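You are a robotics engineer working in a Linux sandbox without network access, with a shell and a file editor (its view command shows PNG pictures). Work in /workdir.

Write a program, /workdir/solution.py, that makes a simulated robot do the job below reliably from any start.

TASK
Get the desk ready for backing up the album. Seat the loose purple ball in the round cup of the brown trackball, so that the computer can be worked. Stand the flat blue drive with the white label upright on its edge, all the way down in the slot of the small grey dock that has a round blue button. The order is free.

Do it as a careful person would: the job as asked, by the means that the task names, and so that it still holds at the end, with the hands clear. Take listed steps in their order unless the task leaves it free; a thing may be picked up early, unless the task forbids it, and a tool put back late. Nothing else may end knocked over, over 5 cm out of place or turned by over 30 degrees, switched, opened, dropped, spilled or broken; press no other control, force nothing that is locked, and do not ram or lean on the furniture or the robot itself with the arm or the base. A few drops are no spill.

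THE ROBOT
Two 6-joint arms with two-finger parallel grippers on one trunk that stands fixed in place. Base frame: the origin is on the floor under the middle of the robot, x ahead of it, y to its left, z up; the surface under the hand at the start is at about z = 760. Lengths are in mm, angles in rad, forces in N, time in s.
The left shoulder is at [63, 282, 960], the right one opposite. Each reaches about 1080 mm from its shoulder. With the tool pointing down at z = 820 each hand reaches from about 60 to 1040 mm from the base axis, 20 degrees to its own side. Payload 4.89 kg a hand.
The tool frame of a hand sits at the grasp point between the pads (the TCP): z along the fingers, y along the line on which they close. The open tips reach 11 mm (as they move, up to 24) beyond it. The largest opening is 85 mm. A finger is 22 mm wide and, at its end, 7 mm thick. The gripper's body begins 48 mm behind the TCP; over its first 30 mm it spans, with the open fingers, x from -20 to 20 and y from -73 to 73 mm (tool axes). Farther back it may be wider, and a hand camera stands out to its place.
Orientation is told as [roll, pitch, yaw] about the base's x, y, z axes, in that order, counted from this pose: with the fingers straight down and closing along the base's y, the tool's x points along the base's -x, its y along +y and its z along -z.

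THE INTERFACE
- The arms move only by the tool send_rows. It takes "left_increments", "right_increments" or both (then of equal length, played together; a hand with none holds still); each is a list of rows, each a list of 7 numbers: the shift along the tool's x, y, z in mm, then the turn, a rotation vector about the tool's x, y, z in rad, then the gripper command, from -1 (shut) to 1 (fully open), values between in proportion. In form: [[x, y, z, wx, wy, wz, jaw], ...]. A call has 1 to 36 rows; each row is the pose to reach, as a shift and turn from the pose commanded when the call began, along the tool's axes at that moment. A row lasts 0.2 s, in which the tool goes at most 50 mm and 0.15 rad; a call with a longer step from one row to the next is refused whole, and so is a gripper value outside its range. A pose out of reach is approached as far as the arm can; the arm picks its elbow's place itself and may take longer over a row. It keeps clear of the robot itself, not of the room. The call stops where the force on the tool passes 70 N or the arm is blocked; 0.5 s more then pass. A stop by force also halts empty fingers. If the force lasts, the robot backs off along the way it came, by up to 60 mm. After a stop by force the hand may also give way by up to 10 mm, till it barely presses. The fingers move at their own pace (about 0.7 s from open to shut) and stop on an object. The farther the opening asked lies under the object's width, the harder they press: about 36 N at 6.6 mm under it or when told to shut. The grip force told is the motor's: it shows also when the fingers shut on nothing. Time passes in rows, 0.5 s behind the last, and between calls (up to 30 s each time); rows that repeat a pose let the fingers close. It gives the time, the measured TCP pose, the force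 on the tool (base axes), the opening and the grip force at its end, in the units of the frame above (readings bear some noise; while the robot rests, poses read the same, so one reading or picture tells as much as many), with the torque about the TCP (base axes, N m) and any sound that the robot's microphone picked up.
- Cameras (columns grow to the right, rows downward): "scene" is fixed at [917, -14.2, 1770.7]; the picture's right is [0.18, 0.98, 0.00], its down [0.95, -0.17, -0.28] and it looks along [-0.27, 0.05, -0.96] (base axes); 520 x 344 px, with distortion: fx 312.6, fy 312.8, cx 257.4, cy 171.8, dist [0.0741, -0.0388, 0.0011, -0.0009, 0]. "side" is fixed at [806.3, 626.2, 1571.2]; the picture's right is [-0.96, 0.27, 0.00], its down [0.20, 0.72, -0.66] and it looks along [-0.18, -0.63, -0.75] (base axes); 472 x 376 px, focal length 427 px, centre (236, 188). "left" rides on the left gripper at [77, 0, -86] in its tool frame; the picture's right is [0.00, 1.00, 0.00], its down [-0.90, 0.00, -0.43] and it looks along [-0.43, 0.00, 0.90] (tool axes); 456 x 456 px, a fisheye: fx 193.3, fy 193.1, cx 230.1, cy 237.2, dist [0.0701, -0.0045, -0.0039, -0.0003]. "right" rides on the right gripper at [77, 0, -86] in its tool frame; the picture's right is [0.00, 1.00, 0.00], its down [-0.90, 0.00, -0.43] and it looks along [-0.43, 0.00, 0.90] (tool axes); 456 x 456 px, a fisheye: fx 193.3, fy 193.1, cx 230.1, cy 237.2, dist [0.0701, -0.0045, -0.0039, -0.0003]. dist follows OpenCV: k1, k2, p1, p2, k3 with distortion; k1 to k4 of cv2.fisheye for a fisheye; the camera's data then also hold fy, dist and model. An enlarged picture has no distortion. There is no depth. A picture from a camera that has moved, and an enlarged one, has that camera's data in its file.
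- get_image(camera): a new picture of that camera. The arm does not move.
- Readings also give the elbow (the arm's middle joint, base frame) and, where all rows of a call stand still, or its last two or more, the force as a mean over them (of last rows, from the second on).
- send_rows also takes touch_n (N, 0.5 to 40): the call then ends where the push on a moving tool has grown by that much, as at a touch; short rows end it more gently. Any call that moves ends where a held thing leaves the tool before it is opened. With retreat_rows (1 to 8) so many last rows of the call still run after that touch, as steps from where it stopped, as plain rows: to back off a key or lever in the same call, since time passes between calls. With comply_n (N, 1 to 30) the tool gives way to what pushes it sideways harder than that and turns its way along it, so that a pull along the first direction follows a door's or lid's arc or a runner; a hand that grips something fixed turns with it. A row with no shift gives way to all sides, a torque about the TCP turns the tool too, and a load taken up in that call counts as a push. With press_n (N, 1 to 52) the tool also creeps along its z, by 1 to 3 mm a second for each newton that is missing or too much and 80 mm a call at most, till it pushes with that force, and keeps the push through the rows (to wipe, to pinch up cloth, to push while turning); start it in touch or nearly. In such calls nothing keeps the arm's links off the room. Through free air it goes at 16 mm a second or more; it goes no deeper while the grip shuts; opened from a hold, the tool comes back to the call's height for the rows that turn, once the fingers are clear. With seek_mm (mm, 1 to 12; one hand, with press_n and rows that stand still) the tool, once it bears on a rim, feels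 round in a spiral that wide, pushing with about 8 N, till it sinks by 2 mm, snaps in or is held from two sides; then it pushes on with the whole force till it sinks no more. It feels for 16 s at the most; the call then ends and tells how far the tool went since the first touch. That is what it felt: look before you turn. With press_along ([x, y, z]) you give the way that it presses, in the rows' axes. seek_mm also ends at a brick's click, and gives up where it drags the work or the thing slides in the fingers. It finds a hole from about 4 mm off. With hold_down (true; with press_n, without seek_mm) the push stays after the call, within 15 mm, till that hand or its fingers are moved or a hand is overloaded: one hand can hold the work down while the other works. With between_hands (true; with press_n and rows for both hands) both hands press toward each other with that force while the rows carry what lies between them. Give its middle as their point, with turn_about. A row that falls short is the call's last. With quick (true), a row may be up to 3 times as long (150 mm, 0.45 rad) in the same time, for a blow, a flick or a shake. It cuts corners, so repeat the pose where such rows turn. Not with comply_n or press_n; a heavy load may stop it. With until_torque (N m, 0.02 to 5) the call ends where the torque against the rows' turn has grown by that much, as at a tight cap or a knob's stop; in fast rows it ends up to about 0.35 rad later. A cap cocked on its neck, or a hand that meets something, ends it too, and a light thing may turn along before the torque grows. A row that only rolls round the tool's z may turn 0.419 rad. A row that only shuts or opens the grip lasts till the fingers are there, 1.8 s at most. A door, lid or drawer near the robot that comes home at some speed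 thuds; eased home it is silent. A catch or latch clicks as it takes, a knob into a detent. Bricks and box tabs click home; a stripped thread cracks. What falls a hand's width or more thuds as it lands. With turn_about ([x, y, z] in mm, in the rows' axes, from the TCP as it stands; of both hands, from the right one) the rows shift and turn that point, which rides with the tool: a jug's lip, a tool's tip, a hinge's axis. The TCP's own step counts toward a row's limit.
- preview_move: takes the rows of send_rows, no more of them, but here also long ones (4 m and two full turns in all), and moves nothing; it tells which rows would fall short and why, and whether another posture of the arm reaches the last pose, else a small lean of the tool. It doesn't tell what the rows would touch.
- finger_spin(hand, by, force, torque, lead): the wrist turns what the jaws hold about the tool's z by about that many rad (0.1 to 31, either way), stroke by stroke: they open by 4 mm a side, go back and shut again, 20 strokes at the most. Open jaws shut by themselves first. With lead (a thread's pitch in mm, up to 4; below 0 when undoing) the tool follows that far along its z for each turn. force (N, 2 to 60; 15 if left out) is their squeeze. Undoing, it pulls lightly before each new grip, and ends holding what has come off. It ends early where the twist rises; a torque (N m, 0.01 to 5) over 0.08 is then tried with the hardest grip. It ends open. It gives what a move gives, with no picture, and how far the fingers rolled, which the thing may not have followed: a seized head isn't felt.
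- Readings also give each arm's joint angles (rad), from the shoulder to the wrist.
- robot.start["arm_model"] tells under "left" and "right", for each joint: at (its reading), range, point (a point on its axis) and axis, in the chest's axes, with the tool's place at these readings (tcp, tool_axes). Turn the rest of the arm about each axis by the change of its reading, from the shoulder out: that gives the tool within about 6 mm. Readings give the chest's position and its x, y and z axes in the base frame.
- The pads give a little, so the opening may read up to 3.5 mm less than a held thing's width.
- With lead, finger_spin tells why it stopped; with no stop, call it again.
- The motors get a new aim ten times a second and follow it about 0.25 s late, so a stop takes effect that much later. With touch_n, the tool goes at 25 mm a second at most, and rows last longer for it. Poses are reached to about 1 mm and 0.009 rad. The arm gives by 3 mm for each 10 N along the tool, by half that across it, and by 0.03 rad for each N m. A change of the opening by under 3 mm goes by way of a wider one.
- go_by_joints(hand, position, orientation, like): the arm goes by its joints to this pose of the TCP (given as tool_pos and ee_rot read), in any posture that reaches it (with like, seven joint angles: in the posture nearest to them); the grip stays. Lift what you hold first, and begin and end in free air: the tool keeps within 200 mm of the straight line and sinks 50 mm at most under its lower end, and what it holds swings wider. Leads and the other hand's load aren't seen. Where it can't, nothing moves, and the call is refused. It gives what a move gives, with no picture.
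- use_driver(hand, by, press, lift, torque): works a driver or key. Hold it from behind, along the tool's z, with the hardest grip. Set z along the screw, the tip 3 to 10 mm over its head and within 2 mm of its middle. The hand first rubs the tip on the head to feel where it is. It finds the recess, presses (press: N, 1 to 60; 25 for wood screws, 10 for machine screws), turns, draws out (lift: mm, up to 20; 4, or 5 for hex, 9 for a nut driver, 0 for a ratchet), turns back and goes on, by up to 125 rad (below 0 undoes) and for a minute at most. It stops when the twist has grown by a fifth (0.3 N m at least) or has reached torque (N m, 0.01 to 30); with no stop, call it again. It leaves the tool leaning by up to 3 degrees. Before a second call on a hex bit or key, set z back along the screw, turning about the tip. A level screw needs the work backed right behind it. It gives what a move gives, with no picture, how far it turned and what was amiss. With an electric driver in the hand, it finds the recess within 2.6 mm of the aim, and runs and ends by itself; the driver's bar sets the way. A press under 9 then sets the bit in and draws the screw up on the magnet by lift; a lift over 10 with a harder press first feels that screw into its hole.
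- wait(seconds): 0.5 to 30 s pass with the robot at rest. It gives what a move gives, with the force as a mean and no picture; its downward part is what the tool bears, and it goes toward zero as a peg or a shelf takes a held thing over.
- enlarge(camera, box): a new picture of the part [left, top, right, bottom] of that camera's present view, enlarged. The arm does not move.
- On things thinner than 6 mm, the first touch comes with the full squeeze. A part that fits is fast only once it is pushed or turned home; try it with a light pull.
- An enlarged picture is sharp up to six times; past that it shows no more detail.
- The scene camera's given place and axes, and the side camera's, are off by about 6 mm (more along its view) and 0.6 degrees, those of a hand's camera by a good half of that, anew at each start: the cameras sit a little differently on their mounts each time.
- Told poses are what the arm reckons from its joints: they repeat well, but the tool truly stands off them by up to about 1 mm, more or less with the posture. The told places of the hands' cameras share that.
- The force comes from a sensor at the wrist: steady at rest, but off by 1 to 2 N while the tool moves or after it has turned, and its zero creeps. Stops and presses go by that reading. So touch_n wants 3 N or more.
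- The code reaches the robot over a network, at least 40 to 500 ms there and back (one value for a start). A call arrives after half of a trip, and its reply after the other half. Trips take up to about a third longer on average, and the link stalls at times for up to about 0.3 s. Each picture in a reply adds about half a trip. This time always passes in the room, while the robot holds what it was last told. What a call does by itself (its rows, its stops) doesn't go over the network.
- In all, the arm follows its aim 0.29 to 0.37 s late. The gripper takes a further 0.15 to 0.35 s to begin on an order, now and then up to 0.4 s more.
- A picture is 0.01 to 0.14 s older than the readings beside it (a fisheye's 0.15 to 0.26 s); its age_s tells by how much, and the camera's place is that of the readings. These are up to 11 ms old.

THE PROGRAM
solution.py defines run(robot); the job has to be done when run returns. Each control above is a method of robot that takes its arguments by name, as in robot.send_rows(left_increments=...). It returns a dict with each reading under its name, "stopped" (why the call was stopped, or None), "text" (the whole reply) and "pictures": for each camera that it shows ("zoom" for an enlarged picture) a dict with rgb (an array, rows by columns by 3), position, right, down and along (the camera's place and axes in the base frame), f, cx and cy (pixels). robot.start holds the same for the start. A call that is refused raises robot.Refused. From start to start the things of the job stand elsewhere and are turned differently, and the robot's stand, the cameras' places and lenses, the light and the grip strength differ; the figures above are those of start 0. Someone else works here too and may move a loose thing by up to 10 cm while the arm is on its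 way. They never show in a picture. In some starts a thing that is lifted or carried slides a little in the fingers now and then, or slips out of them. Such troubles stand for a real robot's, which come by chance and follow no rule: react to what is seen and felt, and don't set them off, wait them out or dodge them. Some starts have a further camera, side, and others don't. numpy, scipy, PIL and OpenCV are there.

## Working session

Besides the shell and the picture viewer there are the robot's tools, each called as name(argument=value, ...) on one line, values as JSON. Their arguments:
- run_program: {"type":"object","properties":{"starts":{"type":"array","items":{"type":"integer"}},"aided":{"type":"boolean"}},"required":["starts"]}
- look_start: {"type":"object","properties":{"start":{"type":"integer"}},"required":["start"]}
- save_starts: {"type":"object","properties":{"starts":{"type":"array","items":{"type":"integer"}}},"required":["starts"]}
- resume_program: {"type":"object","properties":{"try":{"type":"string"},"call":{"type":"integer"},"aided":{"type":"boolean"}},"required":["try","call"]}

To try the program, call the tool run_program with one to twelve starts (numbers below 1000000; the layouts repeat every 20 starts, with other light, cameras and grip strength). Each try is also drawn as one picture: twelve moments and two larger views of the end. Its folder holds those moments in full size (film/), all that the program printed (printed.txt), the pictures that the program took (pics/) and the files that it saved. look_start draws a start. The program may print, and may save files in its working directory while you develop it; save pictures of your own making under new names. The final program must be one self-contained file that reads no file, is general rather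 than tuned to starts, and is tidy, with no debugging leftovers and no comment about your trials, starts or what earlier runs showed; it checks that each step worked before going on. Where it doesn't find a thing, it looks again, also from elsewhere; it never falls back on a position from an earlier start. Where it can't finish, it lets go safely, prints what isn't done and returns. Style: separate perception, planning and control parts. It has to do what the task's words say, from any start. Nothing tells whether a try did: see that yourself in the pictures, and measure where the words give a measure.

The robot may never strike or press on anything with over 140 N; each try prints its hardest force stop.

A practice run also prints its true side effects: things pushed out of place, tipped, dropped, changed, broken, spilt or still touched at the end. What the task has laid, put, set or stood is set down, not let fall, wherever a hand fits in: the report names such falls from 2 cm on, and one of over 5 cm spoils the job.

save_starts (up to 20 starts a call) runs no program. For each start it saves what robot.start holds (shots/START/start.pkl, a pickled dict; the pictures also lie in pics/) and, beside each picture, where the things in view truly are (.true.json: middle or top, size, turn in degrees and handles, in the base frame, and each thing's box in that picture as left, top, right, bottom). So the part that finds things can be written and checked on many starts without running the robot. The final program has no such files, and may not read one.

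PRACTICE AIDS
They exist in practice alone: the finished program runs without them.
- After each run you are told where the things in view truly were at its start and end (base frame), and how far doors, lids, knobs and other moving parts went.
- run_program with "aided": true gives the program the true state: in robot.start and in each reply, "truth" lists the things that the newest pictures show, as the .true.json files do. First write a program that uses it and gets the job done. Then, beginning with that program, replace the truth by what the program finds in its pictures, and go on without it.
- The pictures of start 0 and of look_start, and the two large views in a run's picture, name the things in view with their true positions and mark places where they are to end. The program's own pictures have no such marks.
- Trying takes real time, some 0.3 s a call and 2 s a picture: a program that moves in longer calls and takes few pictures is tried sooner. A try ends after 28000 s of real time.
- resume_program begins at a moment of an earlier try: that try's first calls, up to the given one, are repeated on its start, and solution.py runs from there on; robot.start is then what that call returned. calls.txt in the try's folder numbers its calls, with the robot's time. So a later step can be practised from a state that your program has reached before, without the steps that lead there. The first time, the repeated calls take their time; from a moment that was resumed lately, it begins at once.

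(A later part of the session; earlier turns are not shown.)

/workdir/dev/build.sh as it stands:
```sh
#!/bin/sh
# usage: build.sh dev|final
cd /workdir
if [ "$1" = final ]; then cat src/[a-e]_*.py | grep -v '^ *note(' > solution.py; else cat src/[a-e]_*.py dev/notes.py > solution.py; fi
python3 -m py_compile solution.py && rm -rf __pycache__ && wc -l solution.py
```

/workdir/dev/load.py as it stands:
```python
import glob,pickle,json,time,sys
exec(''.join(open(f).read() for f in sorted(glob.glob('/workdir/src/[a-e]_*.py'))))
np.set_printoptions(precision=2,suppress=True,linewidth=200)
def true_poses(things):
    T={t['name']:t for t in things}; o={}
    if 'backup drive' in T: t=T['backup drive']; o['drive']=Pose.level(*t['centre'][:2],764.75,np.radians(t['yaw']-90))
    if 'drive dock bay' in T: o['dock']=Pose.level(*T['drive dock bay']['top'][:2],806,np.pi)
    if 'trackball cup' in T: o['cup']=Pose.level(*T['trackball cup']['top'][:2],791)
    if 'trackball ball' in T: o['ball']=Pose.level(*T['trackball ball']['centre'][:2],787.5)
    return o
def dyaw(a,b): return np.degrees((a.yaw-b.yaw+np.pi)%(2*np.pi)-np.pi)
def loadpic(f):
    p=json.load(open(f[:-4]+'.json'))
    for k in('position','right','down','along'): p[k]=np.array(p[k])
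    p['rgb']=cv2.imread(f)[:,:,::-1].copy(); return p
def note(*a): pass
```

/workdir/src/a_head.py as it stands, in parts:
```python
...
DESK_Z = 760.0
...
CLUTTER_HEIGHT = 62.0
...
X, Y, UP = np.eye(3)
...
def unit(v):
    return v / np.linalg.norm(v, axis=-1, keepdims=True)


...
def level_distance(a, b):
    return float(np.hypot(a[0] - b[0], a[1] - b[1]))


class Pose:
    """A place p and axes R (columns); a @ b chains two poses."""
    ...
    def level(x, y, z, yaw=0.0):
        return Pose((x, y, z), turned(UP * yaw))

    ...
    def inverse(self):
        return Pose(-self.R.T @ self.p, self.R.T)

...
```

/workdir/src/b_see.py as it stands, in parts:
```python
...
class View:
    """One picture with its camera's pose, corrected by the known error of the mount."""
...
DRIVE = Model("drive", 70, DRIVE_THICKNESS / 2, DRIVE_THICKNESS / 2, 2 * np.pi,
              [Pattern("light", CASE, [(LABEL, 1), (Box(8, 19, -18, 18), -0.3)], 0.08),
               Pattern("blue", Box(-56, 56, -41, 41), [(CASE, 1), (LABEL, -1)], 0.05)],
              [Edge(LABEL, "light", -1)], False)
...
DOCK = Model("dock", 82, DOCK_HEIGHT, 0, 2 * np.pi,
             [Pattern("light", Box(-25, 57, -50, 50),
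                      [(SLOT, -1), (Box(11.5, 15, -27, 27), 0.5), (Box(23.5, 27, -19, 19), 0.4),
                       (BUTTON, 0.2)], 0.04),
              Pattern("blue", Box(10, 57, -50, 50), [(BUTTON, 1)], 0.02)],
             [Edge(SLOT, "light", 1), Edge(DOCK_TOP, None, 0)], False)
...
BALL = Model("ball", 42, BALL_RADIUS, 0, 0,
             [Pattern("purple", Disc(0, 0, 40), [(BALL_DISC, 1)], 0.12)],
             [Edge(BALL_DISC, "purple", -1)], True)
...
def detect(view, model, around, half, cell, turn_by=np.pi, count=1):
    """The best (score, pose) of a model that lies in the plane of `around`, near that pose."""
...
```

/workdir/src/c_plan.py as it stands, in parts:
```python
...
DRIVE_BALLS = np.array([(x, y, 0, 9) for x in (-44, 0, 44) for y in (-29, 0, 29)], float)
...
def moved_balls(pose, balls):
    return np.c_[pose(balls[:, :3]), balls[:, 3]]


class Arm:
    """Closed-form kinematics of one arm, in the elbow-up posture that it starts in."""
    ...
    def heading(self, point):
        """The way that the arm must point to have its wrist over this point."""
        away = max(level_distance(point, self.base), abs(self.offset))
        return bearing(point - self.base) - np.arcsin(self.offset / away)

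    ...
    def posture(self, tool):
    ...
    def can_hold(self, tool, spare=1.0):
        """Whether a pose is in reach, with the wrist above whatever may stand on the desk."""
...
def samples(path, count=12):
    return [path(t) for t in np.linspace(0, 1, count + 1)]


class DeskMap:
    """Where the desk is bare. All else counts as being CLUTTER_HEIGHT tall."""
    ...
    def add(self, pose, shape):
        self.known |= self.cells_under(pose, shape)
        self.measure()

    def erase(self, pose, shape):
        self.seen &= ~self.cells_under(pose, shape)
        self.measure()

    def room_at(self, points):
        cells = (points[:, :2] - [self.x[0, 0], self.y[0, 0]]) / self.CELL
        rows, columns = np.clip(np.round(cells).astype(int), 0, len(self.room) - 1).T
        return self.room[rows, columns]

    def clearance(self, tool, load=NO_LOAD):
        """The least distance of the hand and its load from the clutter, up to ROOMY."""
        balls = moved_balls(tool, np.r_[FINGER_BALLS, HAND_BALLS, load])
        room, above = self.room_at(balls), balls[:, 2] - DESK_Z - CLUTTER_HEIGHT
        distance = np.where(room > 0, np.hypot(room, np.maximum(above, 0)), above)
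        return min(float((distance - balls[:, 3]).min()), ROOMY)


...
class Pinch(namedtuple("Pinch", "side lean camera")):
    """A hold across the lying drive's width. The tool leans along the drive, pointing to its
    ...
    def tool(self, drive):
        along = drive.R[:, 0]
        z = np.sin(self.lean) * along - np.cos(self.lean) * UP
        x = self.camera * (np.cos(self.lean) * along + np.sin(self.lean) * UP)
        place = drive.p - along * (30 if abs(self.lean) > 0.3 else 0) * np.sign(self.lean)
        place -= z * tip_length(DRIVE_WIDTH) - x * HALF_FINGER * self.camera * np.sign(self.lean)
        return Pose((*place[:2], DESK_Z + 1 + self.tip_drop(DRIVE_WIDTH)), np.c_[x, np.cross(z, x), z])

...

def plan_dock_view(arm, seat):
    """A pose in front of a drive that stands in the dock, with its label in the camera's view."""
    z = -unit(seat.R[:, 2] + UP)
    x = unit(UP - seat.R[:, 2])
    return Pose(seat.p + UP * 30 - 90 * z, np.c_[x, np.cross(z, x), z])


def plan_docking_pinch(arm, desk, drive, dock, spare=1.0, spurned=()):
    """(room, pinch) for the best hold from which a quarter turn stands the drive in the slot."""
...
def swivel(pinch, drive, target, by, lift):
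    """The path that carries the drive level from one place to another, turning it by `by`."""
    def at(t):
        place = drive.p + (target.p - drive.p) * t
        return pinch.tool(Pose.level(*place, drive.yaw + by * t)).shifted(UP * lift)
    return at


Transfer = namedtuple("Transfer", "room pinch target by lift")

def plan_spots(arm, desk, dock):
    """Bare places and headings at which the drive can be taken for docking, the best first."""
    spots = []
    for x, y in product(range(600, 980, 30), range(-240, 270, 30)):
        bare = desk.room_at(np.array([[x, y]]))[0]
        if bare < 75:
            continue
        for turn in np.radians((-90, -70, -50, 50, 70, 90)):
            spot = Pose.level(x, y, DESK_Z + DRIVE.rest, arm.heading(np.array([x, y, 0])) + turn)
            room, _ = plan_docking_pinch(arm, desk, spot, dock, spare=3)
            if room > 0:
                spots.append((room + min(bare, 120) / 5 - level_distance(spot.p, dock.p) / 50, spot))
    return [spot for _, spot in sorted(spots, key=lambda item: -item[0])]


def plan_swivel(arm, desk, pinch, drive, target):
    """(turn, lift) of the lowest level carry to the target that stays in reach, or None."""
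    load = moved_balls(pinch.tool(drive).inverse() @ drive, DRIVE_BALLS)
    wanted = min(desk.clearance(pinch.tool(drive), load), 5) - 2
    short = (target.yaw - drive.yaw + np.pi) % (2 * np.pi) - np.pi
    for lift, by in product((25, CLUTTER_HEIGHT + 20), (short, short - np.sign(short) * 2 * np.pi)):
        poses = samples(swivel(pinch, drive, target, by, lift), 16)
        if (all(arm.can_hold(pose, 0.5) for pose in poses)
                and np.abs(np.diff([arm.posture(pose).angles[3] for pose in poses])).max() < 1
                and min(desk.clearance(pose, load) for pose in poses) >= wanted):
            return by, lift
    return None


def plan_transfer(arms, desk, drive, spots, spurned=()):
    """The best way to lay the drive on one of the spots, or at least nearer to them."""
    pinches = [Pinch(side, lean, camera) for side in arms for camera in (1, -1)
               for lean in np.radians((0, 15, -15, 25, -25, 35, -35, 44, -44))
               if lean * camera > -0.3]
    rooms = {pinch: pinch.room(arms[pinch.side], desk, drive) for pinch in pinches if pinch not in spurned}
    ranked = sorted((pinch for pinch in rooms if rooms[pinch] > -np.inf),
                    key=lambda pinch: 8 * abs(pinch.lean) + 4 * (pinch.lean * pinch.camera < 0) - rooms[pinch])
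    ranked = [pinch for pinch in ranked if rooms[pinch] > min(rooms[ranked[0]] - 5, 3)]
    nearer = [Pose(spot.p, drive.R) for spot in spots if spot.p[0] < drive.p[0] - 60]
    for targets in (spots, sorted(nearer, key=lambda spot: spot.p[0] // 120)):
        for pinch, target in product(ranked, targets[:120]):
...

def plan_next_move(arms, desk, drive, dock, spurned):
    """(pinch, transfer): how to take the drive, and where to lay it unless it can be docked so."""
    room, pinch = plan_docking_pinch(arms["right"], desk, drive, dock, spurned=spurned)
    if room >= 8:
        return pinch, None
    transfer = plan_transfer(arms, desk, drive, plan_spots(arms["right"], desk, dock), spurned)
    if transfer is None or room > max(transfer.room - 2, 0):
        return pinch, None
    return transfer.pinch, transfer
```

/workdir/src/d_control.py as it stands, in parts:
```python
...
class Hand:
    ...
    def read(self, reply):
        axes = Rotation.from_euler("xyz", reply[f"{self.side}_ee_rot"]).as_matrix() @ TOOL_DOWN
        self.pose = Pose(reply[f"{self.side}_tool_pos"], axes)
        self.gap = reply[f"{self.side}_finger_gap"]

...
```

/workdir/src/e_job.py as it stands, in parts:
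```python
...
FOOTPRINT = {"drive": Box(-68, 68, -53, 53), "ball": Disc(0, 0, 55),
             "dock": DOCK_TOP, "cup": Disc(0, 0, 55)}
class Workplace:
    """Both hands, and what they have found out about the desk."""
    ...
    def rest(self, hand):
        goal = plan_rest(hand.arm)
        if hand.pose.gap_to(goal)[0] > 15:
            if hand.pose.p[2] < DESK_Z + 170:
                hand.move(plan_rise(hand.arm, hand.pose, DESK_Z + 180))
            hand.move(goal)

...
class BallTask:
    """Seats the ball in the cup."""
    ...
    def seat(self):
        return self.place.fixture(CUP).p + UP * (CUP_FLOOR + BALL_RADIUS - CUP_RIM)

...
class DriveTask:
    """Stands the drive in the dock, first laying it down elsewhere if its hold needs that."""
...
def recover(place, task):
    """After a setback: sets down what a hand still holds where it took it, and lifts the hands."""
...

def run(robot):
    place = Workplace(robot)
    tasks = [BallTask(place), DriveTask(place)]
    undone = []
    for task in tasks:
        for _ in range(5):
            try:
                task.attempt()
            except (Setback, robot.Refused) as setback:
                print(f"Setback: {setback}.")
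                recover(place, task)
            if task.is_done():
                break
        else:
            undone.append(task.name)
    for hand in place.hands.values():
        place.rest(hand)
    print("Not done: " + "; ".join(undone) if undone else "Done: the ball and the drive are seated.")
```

```bash
cd /workdir && grep -v '^   \. .*err 0\.[0-9] 0\.00. gap [0-9.]* f \[[^]]*\]  $' runs/005_start19/printed.txt | cut -c1-220 | head -120
```

```text
5 candidate cup scene 0.75 <[846. 260. 791.] yaw 0.0>
   = truth [(' ball', [711.0, 396.0, 787.0], -119.0, 0), ('drive', [783.0, 38.0, 765.0], 125.0, 0)]
11 locate cup 0.55 0.97 <[849.5 252.2 789.5] yaw 0.0>
   = truth [(' ball', [711.0, 396.0, 787.0], -119.0, 0), ('drive', [783.0, 38.0, 765.0], 125.0, 0)]
13 locate cup 0.56 0.98 <[849.6 252.  789.3] yaw 0.0>
   . 19.2 l n25  [826.4 297.3 887. ] err 0.3 0.010 gap 85.0 f [0.0, 1.6, -2.0]  
   = truth [(' ball', [711.0, 396.0, 787.0], -119.0, 0), ('drive', [783.0, 38.0, 765.0], 125.0, 0)]
19 locate cup 0.69 1.00 <[856.  252.  790.4] yaw 0.0>
   = truth [(' ball', [711.0, 396.0, 787.0], -119.0, 0), ('drive', [783.0, 38.0, 765.0], 125.0, 0)]
31 locate cup 0.74 1.00 <[851.1 258.  789.4] yaw 0.0>
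31 fixture cup 0.98 <[852.6 254.5 791. ] yaw 0.0> [ 1.95  2.83  0.16 -0.    0.    0.  ]
   . 33.5 l n5  [822.1 208.9 939.9] err 1.0 0.002 gap 85.0 f [0.9, -2.0, 1.9]  
   . 39.5 l n26  [ 400.8  321.3 1059.4] err 1.6 0.010 gap 85.0 f [0.4, 0.4, -0.4]  
40 candidate ball scene 0.81 <[708.  395.  787.5] yaw 0.0>
   . 44.5 l n17  [734.4 400.1 902. ] err 1.6 0.006 gap 85.0 f [0.0, 0.0, 0.3]  
   = truth [(' ball', [711.0, 396.0, 787.0], -119.0, 0), ('drive', [783.0, 38.0, 765.0], 125.0, 0)]
44 locate ball 0.81 1.00 <[712.6 395.8 785.7] yaw 0.0>
   = truth [(' ball', [711.0, 396.0, 787.0], -119.0, 0), ('drive', [783.0, 38.0, 765.0], 125.0, 0)]
47 locate ball 0.77 0.96 <[712.7 395.5 786.5] yaw 0.0>
   . 51.6 l n4  [713.1 396.6 846.6] err 1.4 0.005 gap 85.0 f [0.1, 0.2, -0.3]  
   . 63.5 l n11  [853.4 255.3 860.5] err 1.2 0.006 gap 54.9 f [-0.2, -0.1, -1.0]  
   = truth [(' ball', [853.0, 254.0, 832.0], -130.0, 1), ('drive', [783.0, 38.0, 765.0], 125.0, 0)]
65 still there cup 0.71 [-0.05  0.06  0.52]
65 held ball 0.82 [ 0.09 -0.18 -1.6 ]
   . 67.0 l n4  [852.5 255.3 843. ] err 1.0 0.005 gap 54.9 f [0.1, 0.0, -0.9]  
   . 73.0 l n11 {'touch_n': 4.0} [852.5 255.  811.3] err 8.6 0.000 gap 54.9 f [-0.4, 0.0, 0.3] stopped in row 11 (left hand): the force on the tool changed by as much as was asked; the commanded pose now l 
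73 ball down [-0.2   0.35  6.01]
   . 79.3 l n5  [881.2 253.6 901.5] err 1.1 0.005 gap 85.0 f [0.4, 0.1, 0.1]  
   = truth [(' ball', [853.0, 255.0, 795.0], -130.0, 1), ('drive', [783.0, 38.0, 765.0], 125.0, 0)]
79 ball seated 0.73 1.00 [-0.24  0.06  3.02]
86 candidate dock scene 0.87 <[ 864. -208.  806.] yaw -180.0>
   . 94.4 r n22  [ 892.4 -206.   922.6] err 1.4 0.005 gap 85.0 f [0.1, -0.3, -1.3]  
   = truth [(' ball', [853.0, 255.0, 795.0], -130.0, 1), ('drive', [783.0, 38.0, 765.0], 125.0, 0)]
94 locate dock 0.68 0.95 <[ 867.2 -207.6  809.5] yaw 180.0>
   = truth [(' ball', [853.0, 255.0, 795.0], -130.0, 1), ('drive', [783.0, 38.0, 765.0], 125.0, 0)]
99 locate dock 0.73 1.00 <[ 867.2 -207.4  809.8] yaw 180.0>
   = truth [(' ball', [853.0, 255.0, 795.0], -130.0, 1), ('drive', [783.0, 38.0, 765.0], 125.0, 0)]
105 locate dock 0.68 0.99 <[ 861.8 -208.5  808.7] yaw 180.0>
   . 116.8 r n24  [ 831.9 -254.2  906.2] err 1.0 0.002 gap 85.0 f [-2.1, -3.0, 5.2]  
   = truth [(' ball', [853.0, 255.0, 795.0], -130.0, 1), ('drive', [783.0, 38.0, 765.0], 125.0, 0)]
117 locate dock 0.53 0.96 <[ 867.3 -213.2  809.2] yaw -179.8>
117 fixture dock 0.96 <[ 865.4 -210.2  806. ] yaw 180.0> [-2.57 -3.28  1.79  0.   -0.    0.  ]
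126 candidate drive scene 0.81 <[783.   38.  764.8] yaw 30.0>
   . 134.1 r n23  [804.5  49.4 898.4] err 2.7 0.003 gap 85.0 f [1.1, 0.3, -2.7]  
   = truth [(' ball', [853.0, 255.0, 795.0], -130.0, 1), ('drive', [783.0, 38.0, 765.0], 125.0, 0)]
134 locate drive 0.86 1.00 <[782.4  37.7 765.3] yaw 34.7>
134 plan <[782.4  37.7 765.3] yaw 34.7> P(left 0 c1) T(room 12 to <[840.    0.  764.8] yaw -50.4> by 275 lift 25)
   . 151.7 l n34  [784.4  39.6 841.5] err 3.0 0.008 gap 85.0 f [0.0, -1.7, 2.0]  
   = truth [(' ball', [853.0, 255.0, 795.0], -130.0, 1), ('drive', [778.0, -26.0, 765.0], 125.0, 0)]
   . 158.9 l n30  [805.4  30.2 900.1] err 1.0 0.008 gap 85.0 f [0.3, -0.5, -0.2]  
   = truth [(' ball', [853.0, 255.0, 795.0], -130.0, 1), ('drive', [778.0, -26.0, 765.0], 125.0, 0)]
159 locate drive 0.70 0.71 <[774.7 -22.6 766.7] yaw 34.7>
159 plan <[774.7 -22.6 766.7] yaw 34.7> P(left 0 c1) T(room 12 to <[840.    0.  764.8] yaw -50.4> by 275 lift 25)
   = truth [(' ball', [853.0, 255.0, 795.0], -130.0, 1), ('drive', [778.0, -26.0, 765.0], 125.0, 0)]
168 locate drive 0.85 1.00 <[777.5 -26.  766.6] yaw 34.6>
   . 175.5 l n14 {'touch_n': 4.0} [777.5 -26.3 770.7] err 3.6 0.002 gap 85.0 f [-0.1, -0.6, 0.6] stopped in row 14 (left hand): the force on the tool changed by as much as was asked; the commanded pose now l 
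176 desk touch -0.31
   = truth [(' ball', [853.0, 255.0, 795.0], -130.0, 1), ('drive', [778.0, -26.0, 765.0], 125.0, 0)]
182 locate drive 0.65 1.00 <[777.9 -26.5 766.9] yaw 34.4>
   . 184.2 l n4  [776.8 -25.6 801.9] err 1.0 0.005 gap 70.0 f [-0.3, -0.3, -1.2]  
   . 196.8 l n31  [836.5  -1.7 801.7] err 4.0 0.342 gap 28.0 f [-1.3, 2.4, -4.8] stopped in row 25 (left hand): the held thing left the tool; the commanded pose is now the measured one 
Setback: what the left hand held has slipped out.
Traceback (most recent call last):
  File "solution.py", line 1172, in run
    if task.is_done():
       ~~~~~~~~~~~~^^
  File "solution.py", line 1049, in is_done
    self.place.go(self.hand, plan_dock_view(self.hand.arm, seat))
    ~~~~~~~~~~~~~^^^^^^^^^^^^^^^^^^^^^^^^^^^^^^^^^^^^^^^^^^^^^^^^
  File "solution.py", line 869, in go
    raise Setback(f"the {hand.side} hand has no way to get there")
<run_path>.Setback: the right hand has no way to get there
```

View /workdir/runs/005_start19/film.png

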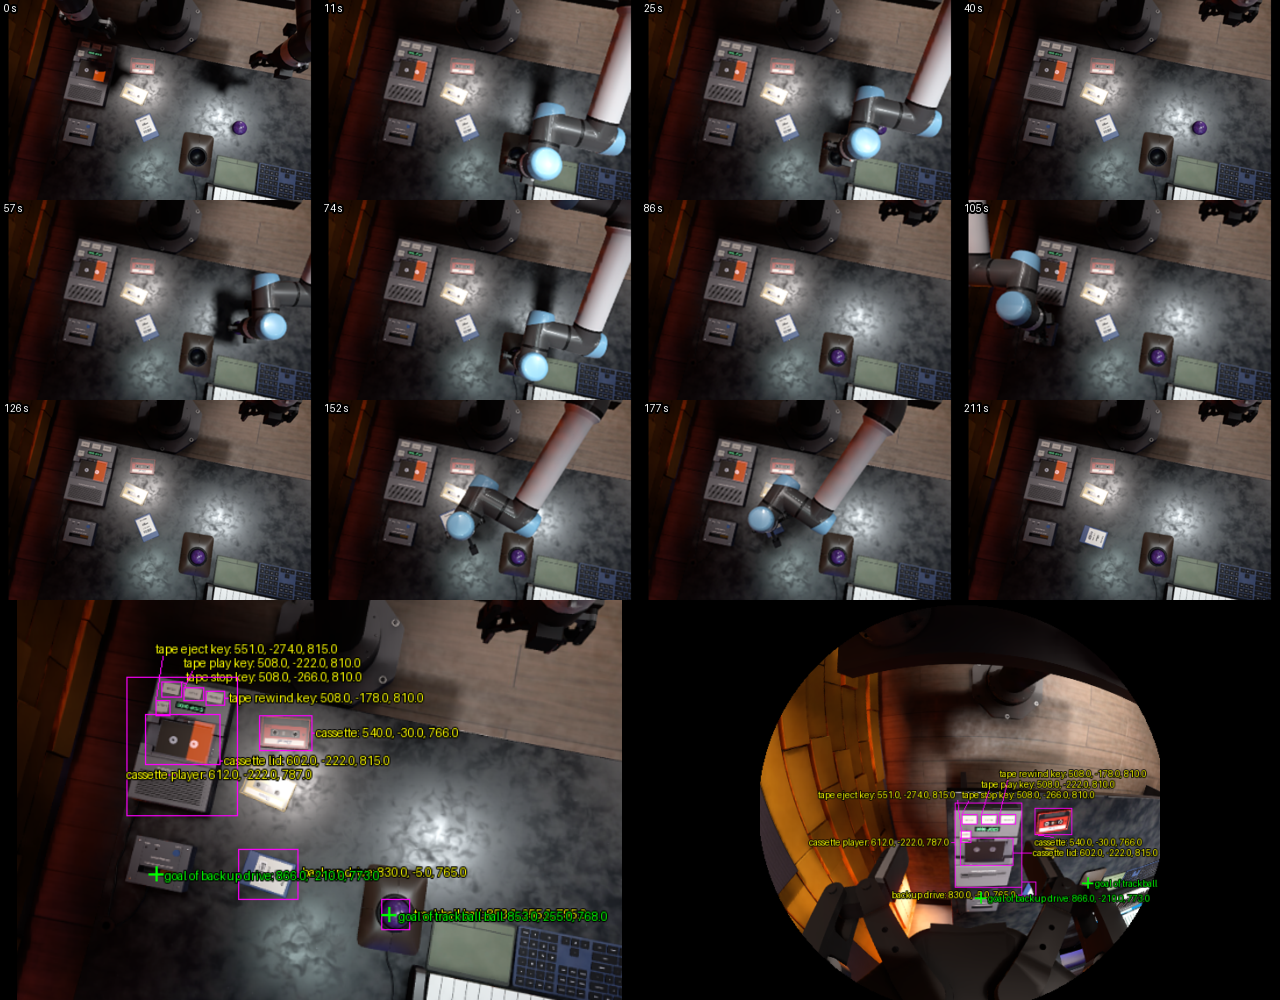

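```bash
cd /workdir && python3 - <<'EOF'
p='/workdir/src/c_plan.py'; s=open(p).read()
s=s.replace('''    x = unit(UP - seat.R[:, 2])
    return Pose(seat.p + UP * 30 - 90 * z, np.c_[x, np.cross(z, x), z])''','''    x = unit(seat.R[:, 2] - UP)
    return Pose(seat.p + UP * 20 - 90 * z, np.c_[x, np.cross(z, x), z])''').replace('def plan_dock_view(arm, seat)','def plan_dock_view(seat)')
a=s.index('def plan_spots('); b=s.index('def plan_next_move(')
s=s[:a]+'''def plan_spots(arm, desk, dock):
    """(cost, pose) of bare places and headings at which the drive can be taken for docking."""
    spots = []
    for x, y in product(range(600, 980, 30), range(-240, 270, 30)):
        bare = desk.room_at(np.array([[x, y]]))[0]
        if bare < 75:
            continue
        for turn in np.radians((-90, -70, -50, 50, 70, 90)):
            spot = Pose.level(x, y, DESK_Z + DRIVE.rest, arm.heading(np.array([x, y, 0])) + turn)
            room, _ = plan_docking_pinch(arm, desk, spot, dock, spare=3)
            if room > 0:
                spots.append((level_distance(spot.p, dock.p) / 50 - 2 * room - min(bare, 120) / 5, spot))
    return spots


def plan_lift(arm, desk, pinch, drive, target, by):
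    """The lowest height of a level carry that is clear and in reach, or None."""
    load = moved_balls(pinch.tool(drive).inverse() @ drive, DRIVE_BALLS)
    wanted = min(desk.clearance(pinch.tool(drive), load), 5) - 2
    for lift in (20, CLUTTER_HEIGHT + 20):
        poses = samples(swivel(pinch, drive, target, by, lift), 16)
        if (all(arm.can_hold(pose, 0.5) for pose in poses)
                and np.abs(np.diff([arm.posture(pose).angles[3] for pose in poses])).max() < 1
                and min(desk.clearance(pose, load) for pose in poses) >= wanted):
            return lift
    return None


def plan_transfer(arms, desk, drive, spots, spurned=()):
    """The best way to lay the drive on one of the spots, or at least nearer to them."""
    pinches = [Pinch(side, lean, camera) for side in arms for camera in (1, -1)
               for lean in np.radians((0, 15, -15, 25, -25, 35, -35, 44, -44))
               if lean * camera > -0.3]
    rooms = {pinch: pinch.room(arms[pinch.side], desk, drive) for pinch in pinches if pinch not in spurned}
    enough = min(max(rooms.values()) - 5, 3)
    costs = {pinch: 8 * abs(pinch.lean) + 4 * (pinch.lean * pinch.camera < 0) - 2 * room
             for pinch, room in rooms.items() if room > enough}
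    nearer = [(cost + spot.p[0] / 10, Pose(spot.p, drive.R)) for cost, spot in spots
              if spot.p[0] < drive.p[0] - 60]
    for targets in (spots, nearer):
        options = [(costs[pinch] + cost + 5 * abs(by) + level_distance(drive.p, target.p) / 40,
                    pinch, target, by) for pinch in costs for cost, target in targets
                   for by in (target.yaw - drive.yaw) % (2 * np.pi) - np.array([0, 2 * np.pi])]
        for _, pinch, target, by in sorted(options, key=lambda option: option[0])[:6000]:
            arm = arms[pinch.side]
            spin = arm.posture(pinch.tool(drive)).angles[3] - by
            if abs(spin) < arm.spin_limit + 0.6 and pinch.room(arm, desk, target) > 5:
                lift = plan_lift(arm, desk, pinch, drive, target, by)
                if lift:
                    return Transfer(rooms[pinch], pinch, target, by, lift)
    return None


'''+s[b:]
open(p,'w').write(s)
p='/workdir/src/e_job.py'; s=open(p).read()
s=s.replace('plan_dock_view(self.hand.arm, seat)','plan_dock_view(seat)')
a=s.index('def run(robot)')
s=s[:a]+'''def carry_out(place, task):
    """Works at a task till it is seen to be done, or has failed too often."""
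    for _ in range(6):
        for step in (task.attempt, task.is_done):
            try:
                if step():
                    return True
            except (Setback, place.robot.Refused) as setback:
                print(f"Setback: {setback}.")
                recover(place, task)
    return False


def run(robot):
    place = Workplace(robot)
    undone = [task.name for task in (BallTask(place), DriveTask(place)) if not carry_out(place, task)]
    for hand in place.hands.values():
        place.rest(hand)
    print("Not done: " + "; ".join(undone) if undone else "Done: the ball and the drive are seated.")
'''
open(p,'w').write(s)
EOF
cat > dev/t_plan.py <<'EOF'
exec(open('/workdir/dev/load.py').read())
alld={s:true_poses([t for g in glob.glob(f'shots/{s}/pics/*.true.json') for t in json.load(open(g))['things']]) for s in range(20)}
done=set()
for f in sorted(glob.glob('runs/004_*/data.pkl')):
    d=pickle.load(open(f,'rb')); T=true_poses(d['start']['truth']); v=View(d['scene'])
    sh=(T['dock'].p-detect(v,DOCK,T['dock'],50,3)[0][1].p)*(1,1,0); v=View(d['scene'],np.r_[sh@v.told.R,0,0,0])
    seen={m.name:detect(v,m,T[m.name],50,3)[0][1] for m in(DRIVE,BALL)}
    desk=DeskMap(v)
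    for n in seen: desk.erase(seen[n],FOOTPRINT[n])
    for n in('dock','cup'): desk.add(T[n],FOOTPRINT[n])
    arms={s:Arm(d['start'],s) for s in('left','right')}
    for s in range(20):
        if s in done or not np.allclose(alld[s]['dock'].p,T['dock'].p): continue
        done.add(s)
        drive=alld[s]['drive']; line=f'   {s} {drive.p[:2]} {np.degrees(drive.yaw):.0f}:'; t0=time.time()
        for k in range(3):
            p,t=plan_next_move(arms,desk,drive,T['dock'],[])
            if p is None: line+=' NONE'; break
            if t is None: line+=f' direct {np.degrees(p.lean):.0f} room {p.room(arms["right"],desk,drive):.0f}'; break
            line+=f' [{t.pinch.side} {np.degrees(t.pinch.lean):.0f} c{t.pinch.camera} room {t.room:.0f} by {np.degrees(t.by):.0f} lift {t.lift} to {t.target.p[:2]} {np.degrees(t.target.yaw):.0f}]'; drive=t.target
        print(line,f'{time.time()-t0:.1f}s')
EOF
python3 - <<'EOF'
exec(open('/workdir/dev/load.py').read())
st=pickle.load(open('/workdir/shots/0/start.pkl','rb')); arm=Arm(st,'right')
for yaw in (0,.5): 
    t=Pinch('right',0,1).tool(Pose.level(800,0,765,yaw)); print(yaw,arm.posture(t).angles)
EOF
python3 dev/t_plan.py; dev/build.sh dev
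```

```text
0 [ 0.36  0.   -0.    2.78]
0.5 [ 0.36  0.   -0.   -3.  ]
   0 [975.  14.] -48: [left 25 c1 room 12 by 14 lift 20 to [930. -30.] -34] direct 45 room 12 0.6s
   5 [965. -66.] -121: [right -25 c-1 room 12 by 52 lift 20 to [780.   0.] -69] direct 45 room 12 0.7s
   8 [835.  67.] -85: [left 0 c1 room 12 by 16 lift 20 to [780.   0.] -69] direct 45 room 12 0.7s
   15 [752.  19.] 77: direct 45 room 12 0.0s
   16 [863.   6.] 18: [left 15 c1 room 12 by 53 lift 20 to [840.  30.] 71] direct 45 room 12 0.8s
   17 [ 961. -135.] -126: [right -15 c-1 room 12 by 55 lift 20 to [780. -30.] -71] direct 45 room 12 0.7s
   1 [966.  85.] -180: [right -35 c-1 room 12 by -50 lift 82.0 to [600. 210.] 130] direct 45 room 12 0.4s
   7 [821.  -3.] -98: [left 0 c1 room 12 by 49 lift 20 to [840.  30.] -49] direct 45 room 12 0.3s
   2 [906.  10.] -112: [right -25 c-1 room 12 by 58 lift 20 to [840. -60.] -54] direct 45 room 12 0.4s
   12 [934.  -9.] 140: [left -25 c-1 room 12 by -32 lift 20 to [840. -30.] 108] direct 45 room 12 0.4s
   3 [972.  19.] 10: [left 25 c1 room 12 by 0 lift 20 to [600. 210.] 10] direct 41 room 12 1.3s
   6 [793.  23.] -18: [left 0 c-1 room 12 by -10 lift 20 to [810.  30.] -28] direct 45 room 12 0.5s
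   4 [875. -29.] -2: direct 41 room 12 0.0s
   11 [853. -51.] -31: direct 41 room 8 0.0s
   13 [ 985. -109.] 69: [right 25 c1 room 2 by 0 lift 20 to [930.  30.] 69] direct 45 room 12 0.3s
   18 [973. -53.] 63: [right 25 c1 room -6 by 6 lift 20 to [930.  30.] 69] direct 45 room 12 0.3s
   19 [783.  38.] 35: [left 0 c1 room 12 by 36 lift 20 to [840.  30.] 71] direct 45 room 12 0.3s
   9 [910. -24.] 22: [left 25 c1 room 12 by 46 lift 20 to [810. -30.] 68] direct 45 room 12 0.5s
   14 [944.  11.] -102: [right -35 c-1 room 12 by 48 lift 20 to [810. -60.] -54] direct 45 room 12 0.4s
1210 solution.py
```

```bash
cd /workdir && sed -i 's/angles\[3\] - by/angles[3] + by/' src/c_plan.py && python3 dev/t_plan.py; dev/build.sh dev
cat > dev/brief.sh <<'EOF'
#!/bin/sh
# usage: brief.sh runprefix [pattern]
for d in /workdir/runs/$1*; do echo "== $d"; grep -E "${2:-Setback|Done|Not done|Traceback|Error| plan |leant|held|inserted|pushed|seated|still there|fixture|desk touch|laid|ball down}" $d/printed.txt | cut -c1-210; done
EOF
chmod +x dev/brief.sh
```

```text
   0 [975.  14.] -48: [left 25 c1 room 12 by 14 lift 20 to [930. -30.] -34] direct 45 room 12 0.4s
   5 [965. -66.] -121: [right -25 c-1 room 12 by 52 lift 20 to [780.   0.] -69] direct 45 room 12 0.4s
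   8 [835.  67.] -85: [left 0 c1 room 12 by 16 lift 20 to [780.   0.] -69] direct 45 room 12 0.4s
   15 [752.  19.] 77: direct 45 room 12 0.0s
   16 [863.   6.] 18: [left 15 c1 room 12 by 53 lift 20 to [840.  30.] 71] direct 45 room 12 0.5s
   17 [ 961. -135.] -126: [right -15 c-1 room 12 by 55 lift 20 to [780. -30.] -71] direct 45 room 12 0.4s
   1 [966.  85.] -180: [right -35 c-1 room 12 by -51 lift 82.0 to [630. 210.] 129] direct 45 room 12 0.3s
   7 [821.  -3.] -98: [left 0 c1 room 12 by 49 lift 20 to [840.  30.] -49] direct 45 room 12 0.4s
   2 [906.  10.] -112: [right -25 c-1 room 12 by 58 lift 20 to [840. -60.] -54] direct 45 room 12 0.3s
   12 [934.  -9.] 140: [left -25 c-1 room 12 by -32 lift 20 to [840. -30.] 108] direct 45 room 12 0.3s
   3 [972.  19.] 10: [left 25 c1 room 12 by 63 lift 20 to [840.  60.] 73] direct 45 room 12 0.6s
   6 [793.  23.] -18: [left 0 c-1 room 12 by -10 lift 20 to [810.  30.] -28] direct 45 room 12 0.4s
   4 [875. -29.] -2: direct 41 room 12 0.0s
   11 [853. -51.] -31: direct 41 room 8 0.0s
   13 [ 985. -109.] 69: [right 25 c1 room 2 by 0 lift 20 to [930.  30.] 69] direct 45 room 12 0.3s
   18 [973. -53.] 63: [right 25 c1 room -6 by 6 lift 20 to [930.  30.] 69] direct 45 room 12 0.3s
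   19 [783.  38.] 35: [left 0 c1 room 12 by 36 lift 20 to [840.  30.] 71] direct 45 room 12 0.3s
   9 [910. -24.] 22: [left 25 c1 room 12 by 46 lift 20 to [810. -30.] 68] direct 45 room 12 0.4s
   14 [944.  11.] -102: [right -35 c-1 room 12 by 48 lift 20 to [810. -60.] -54] direct 45 room 12 0.4s
1210 solution.py
```

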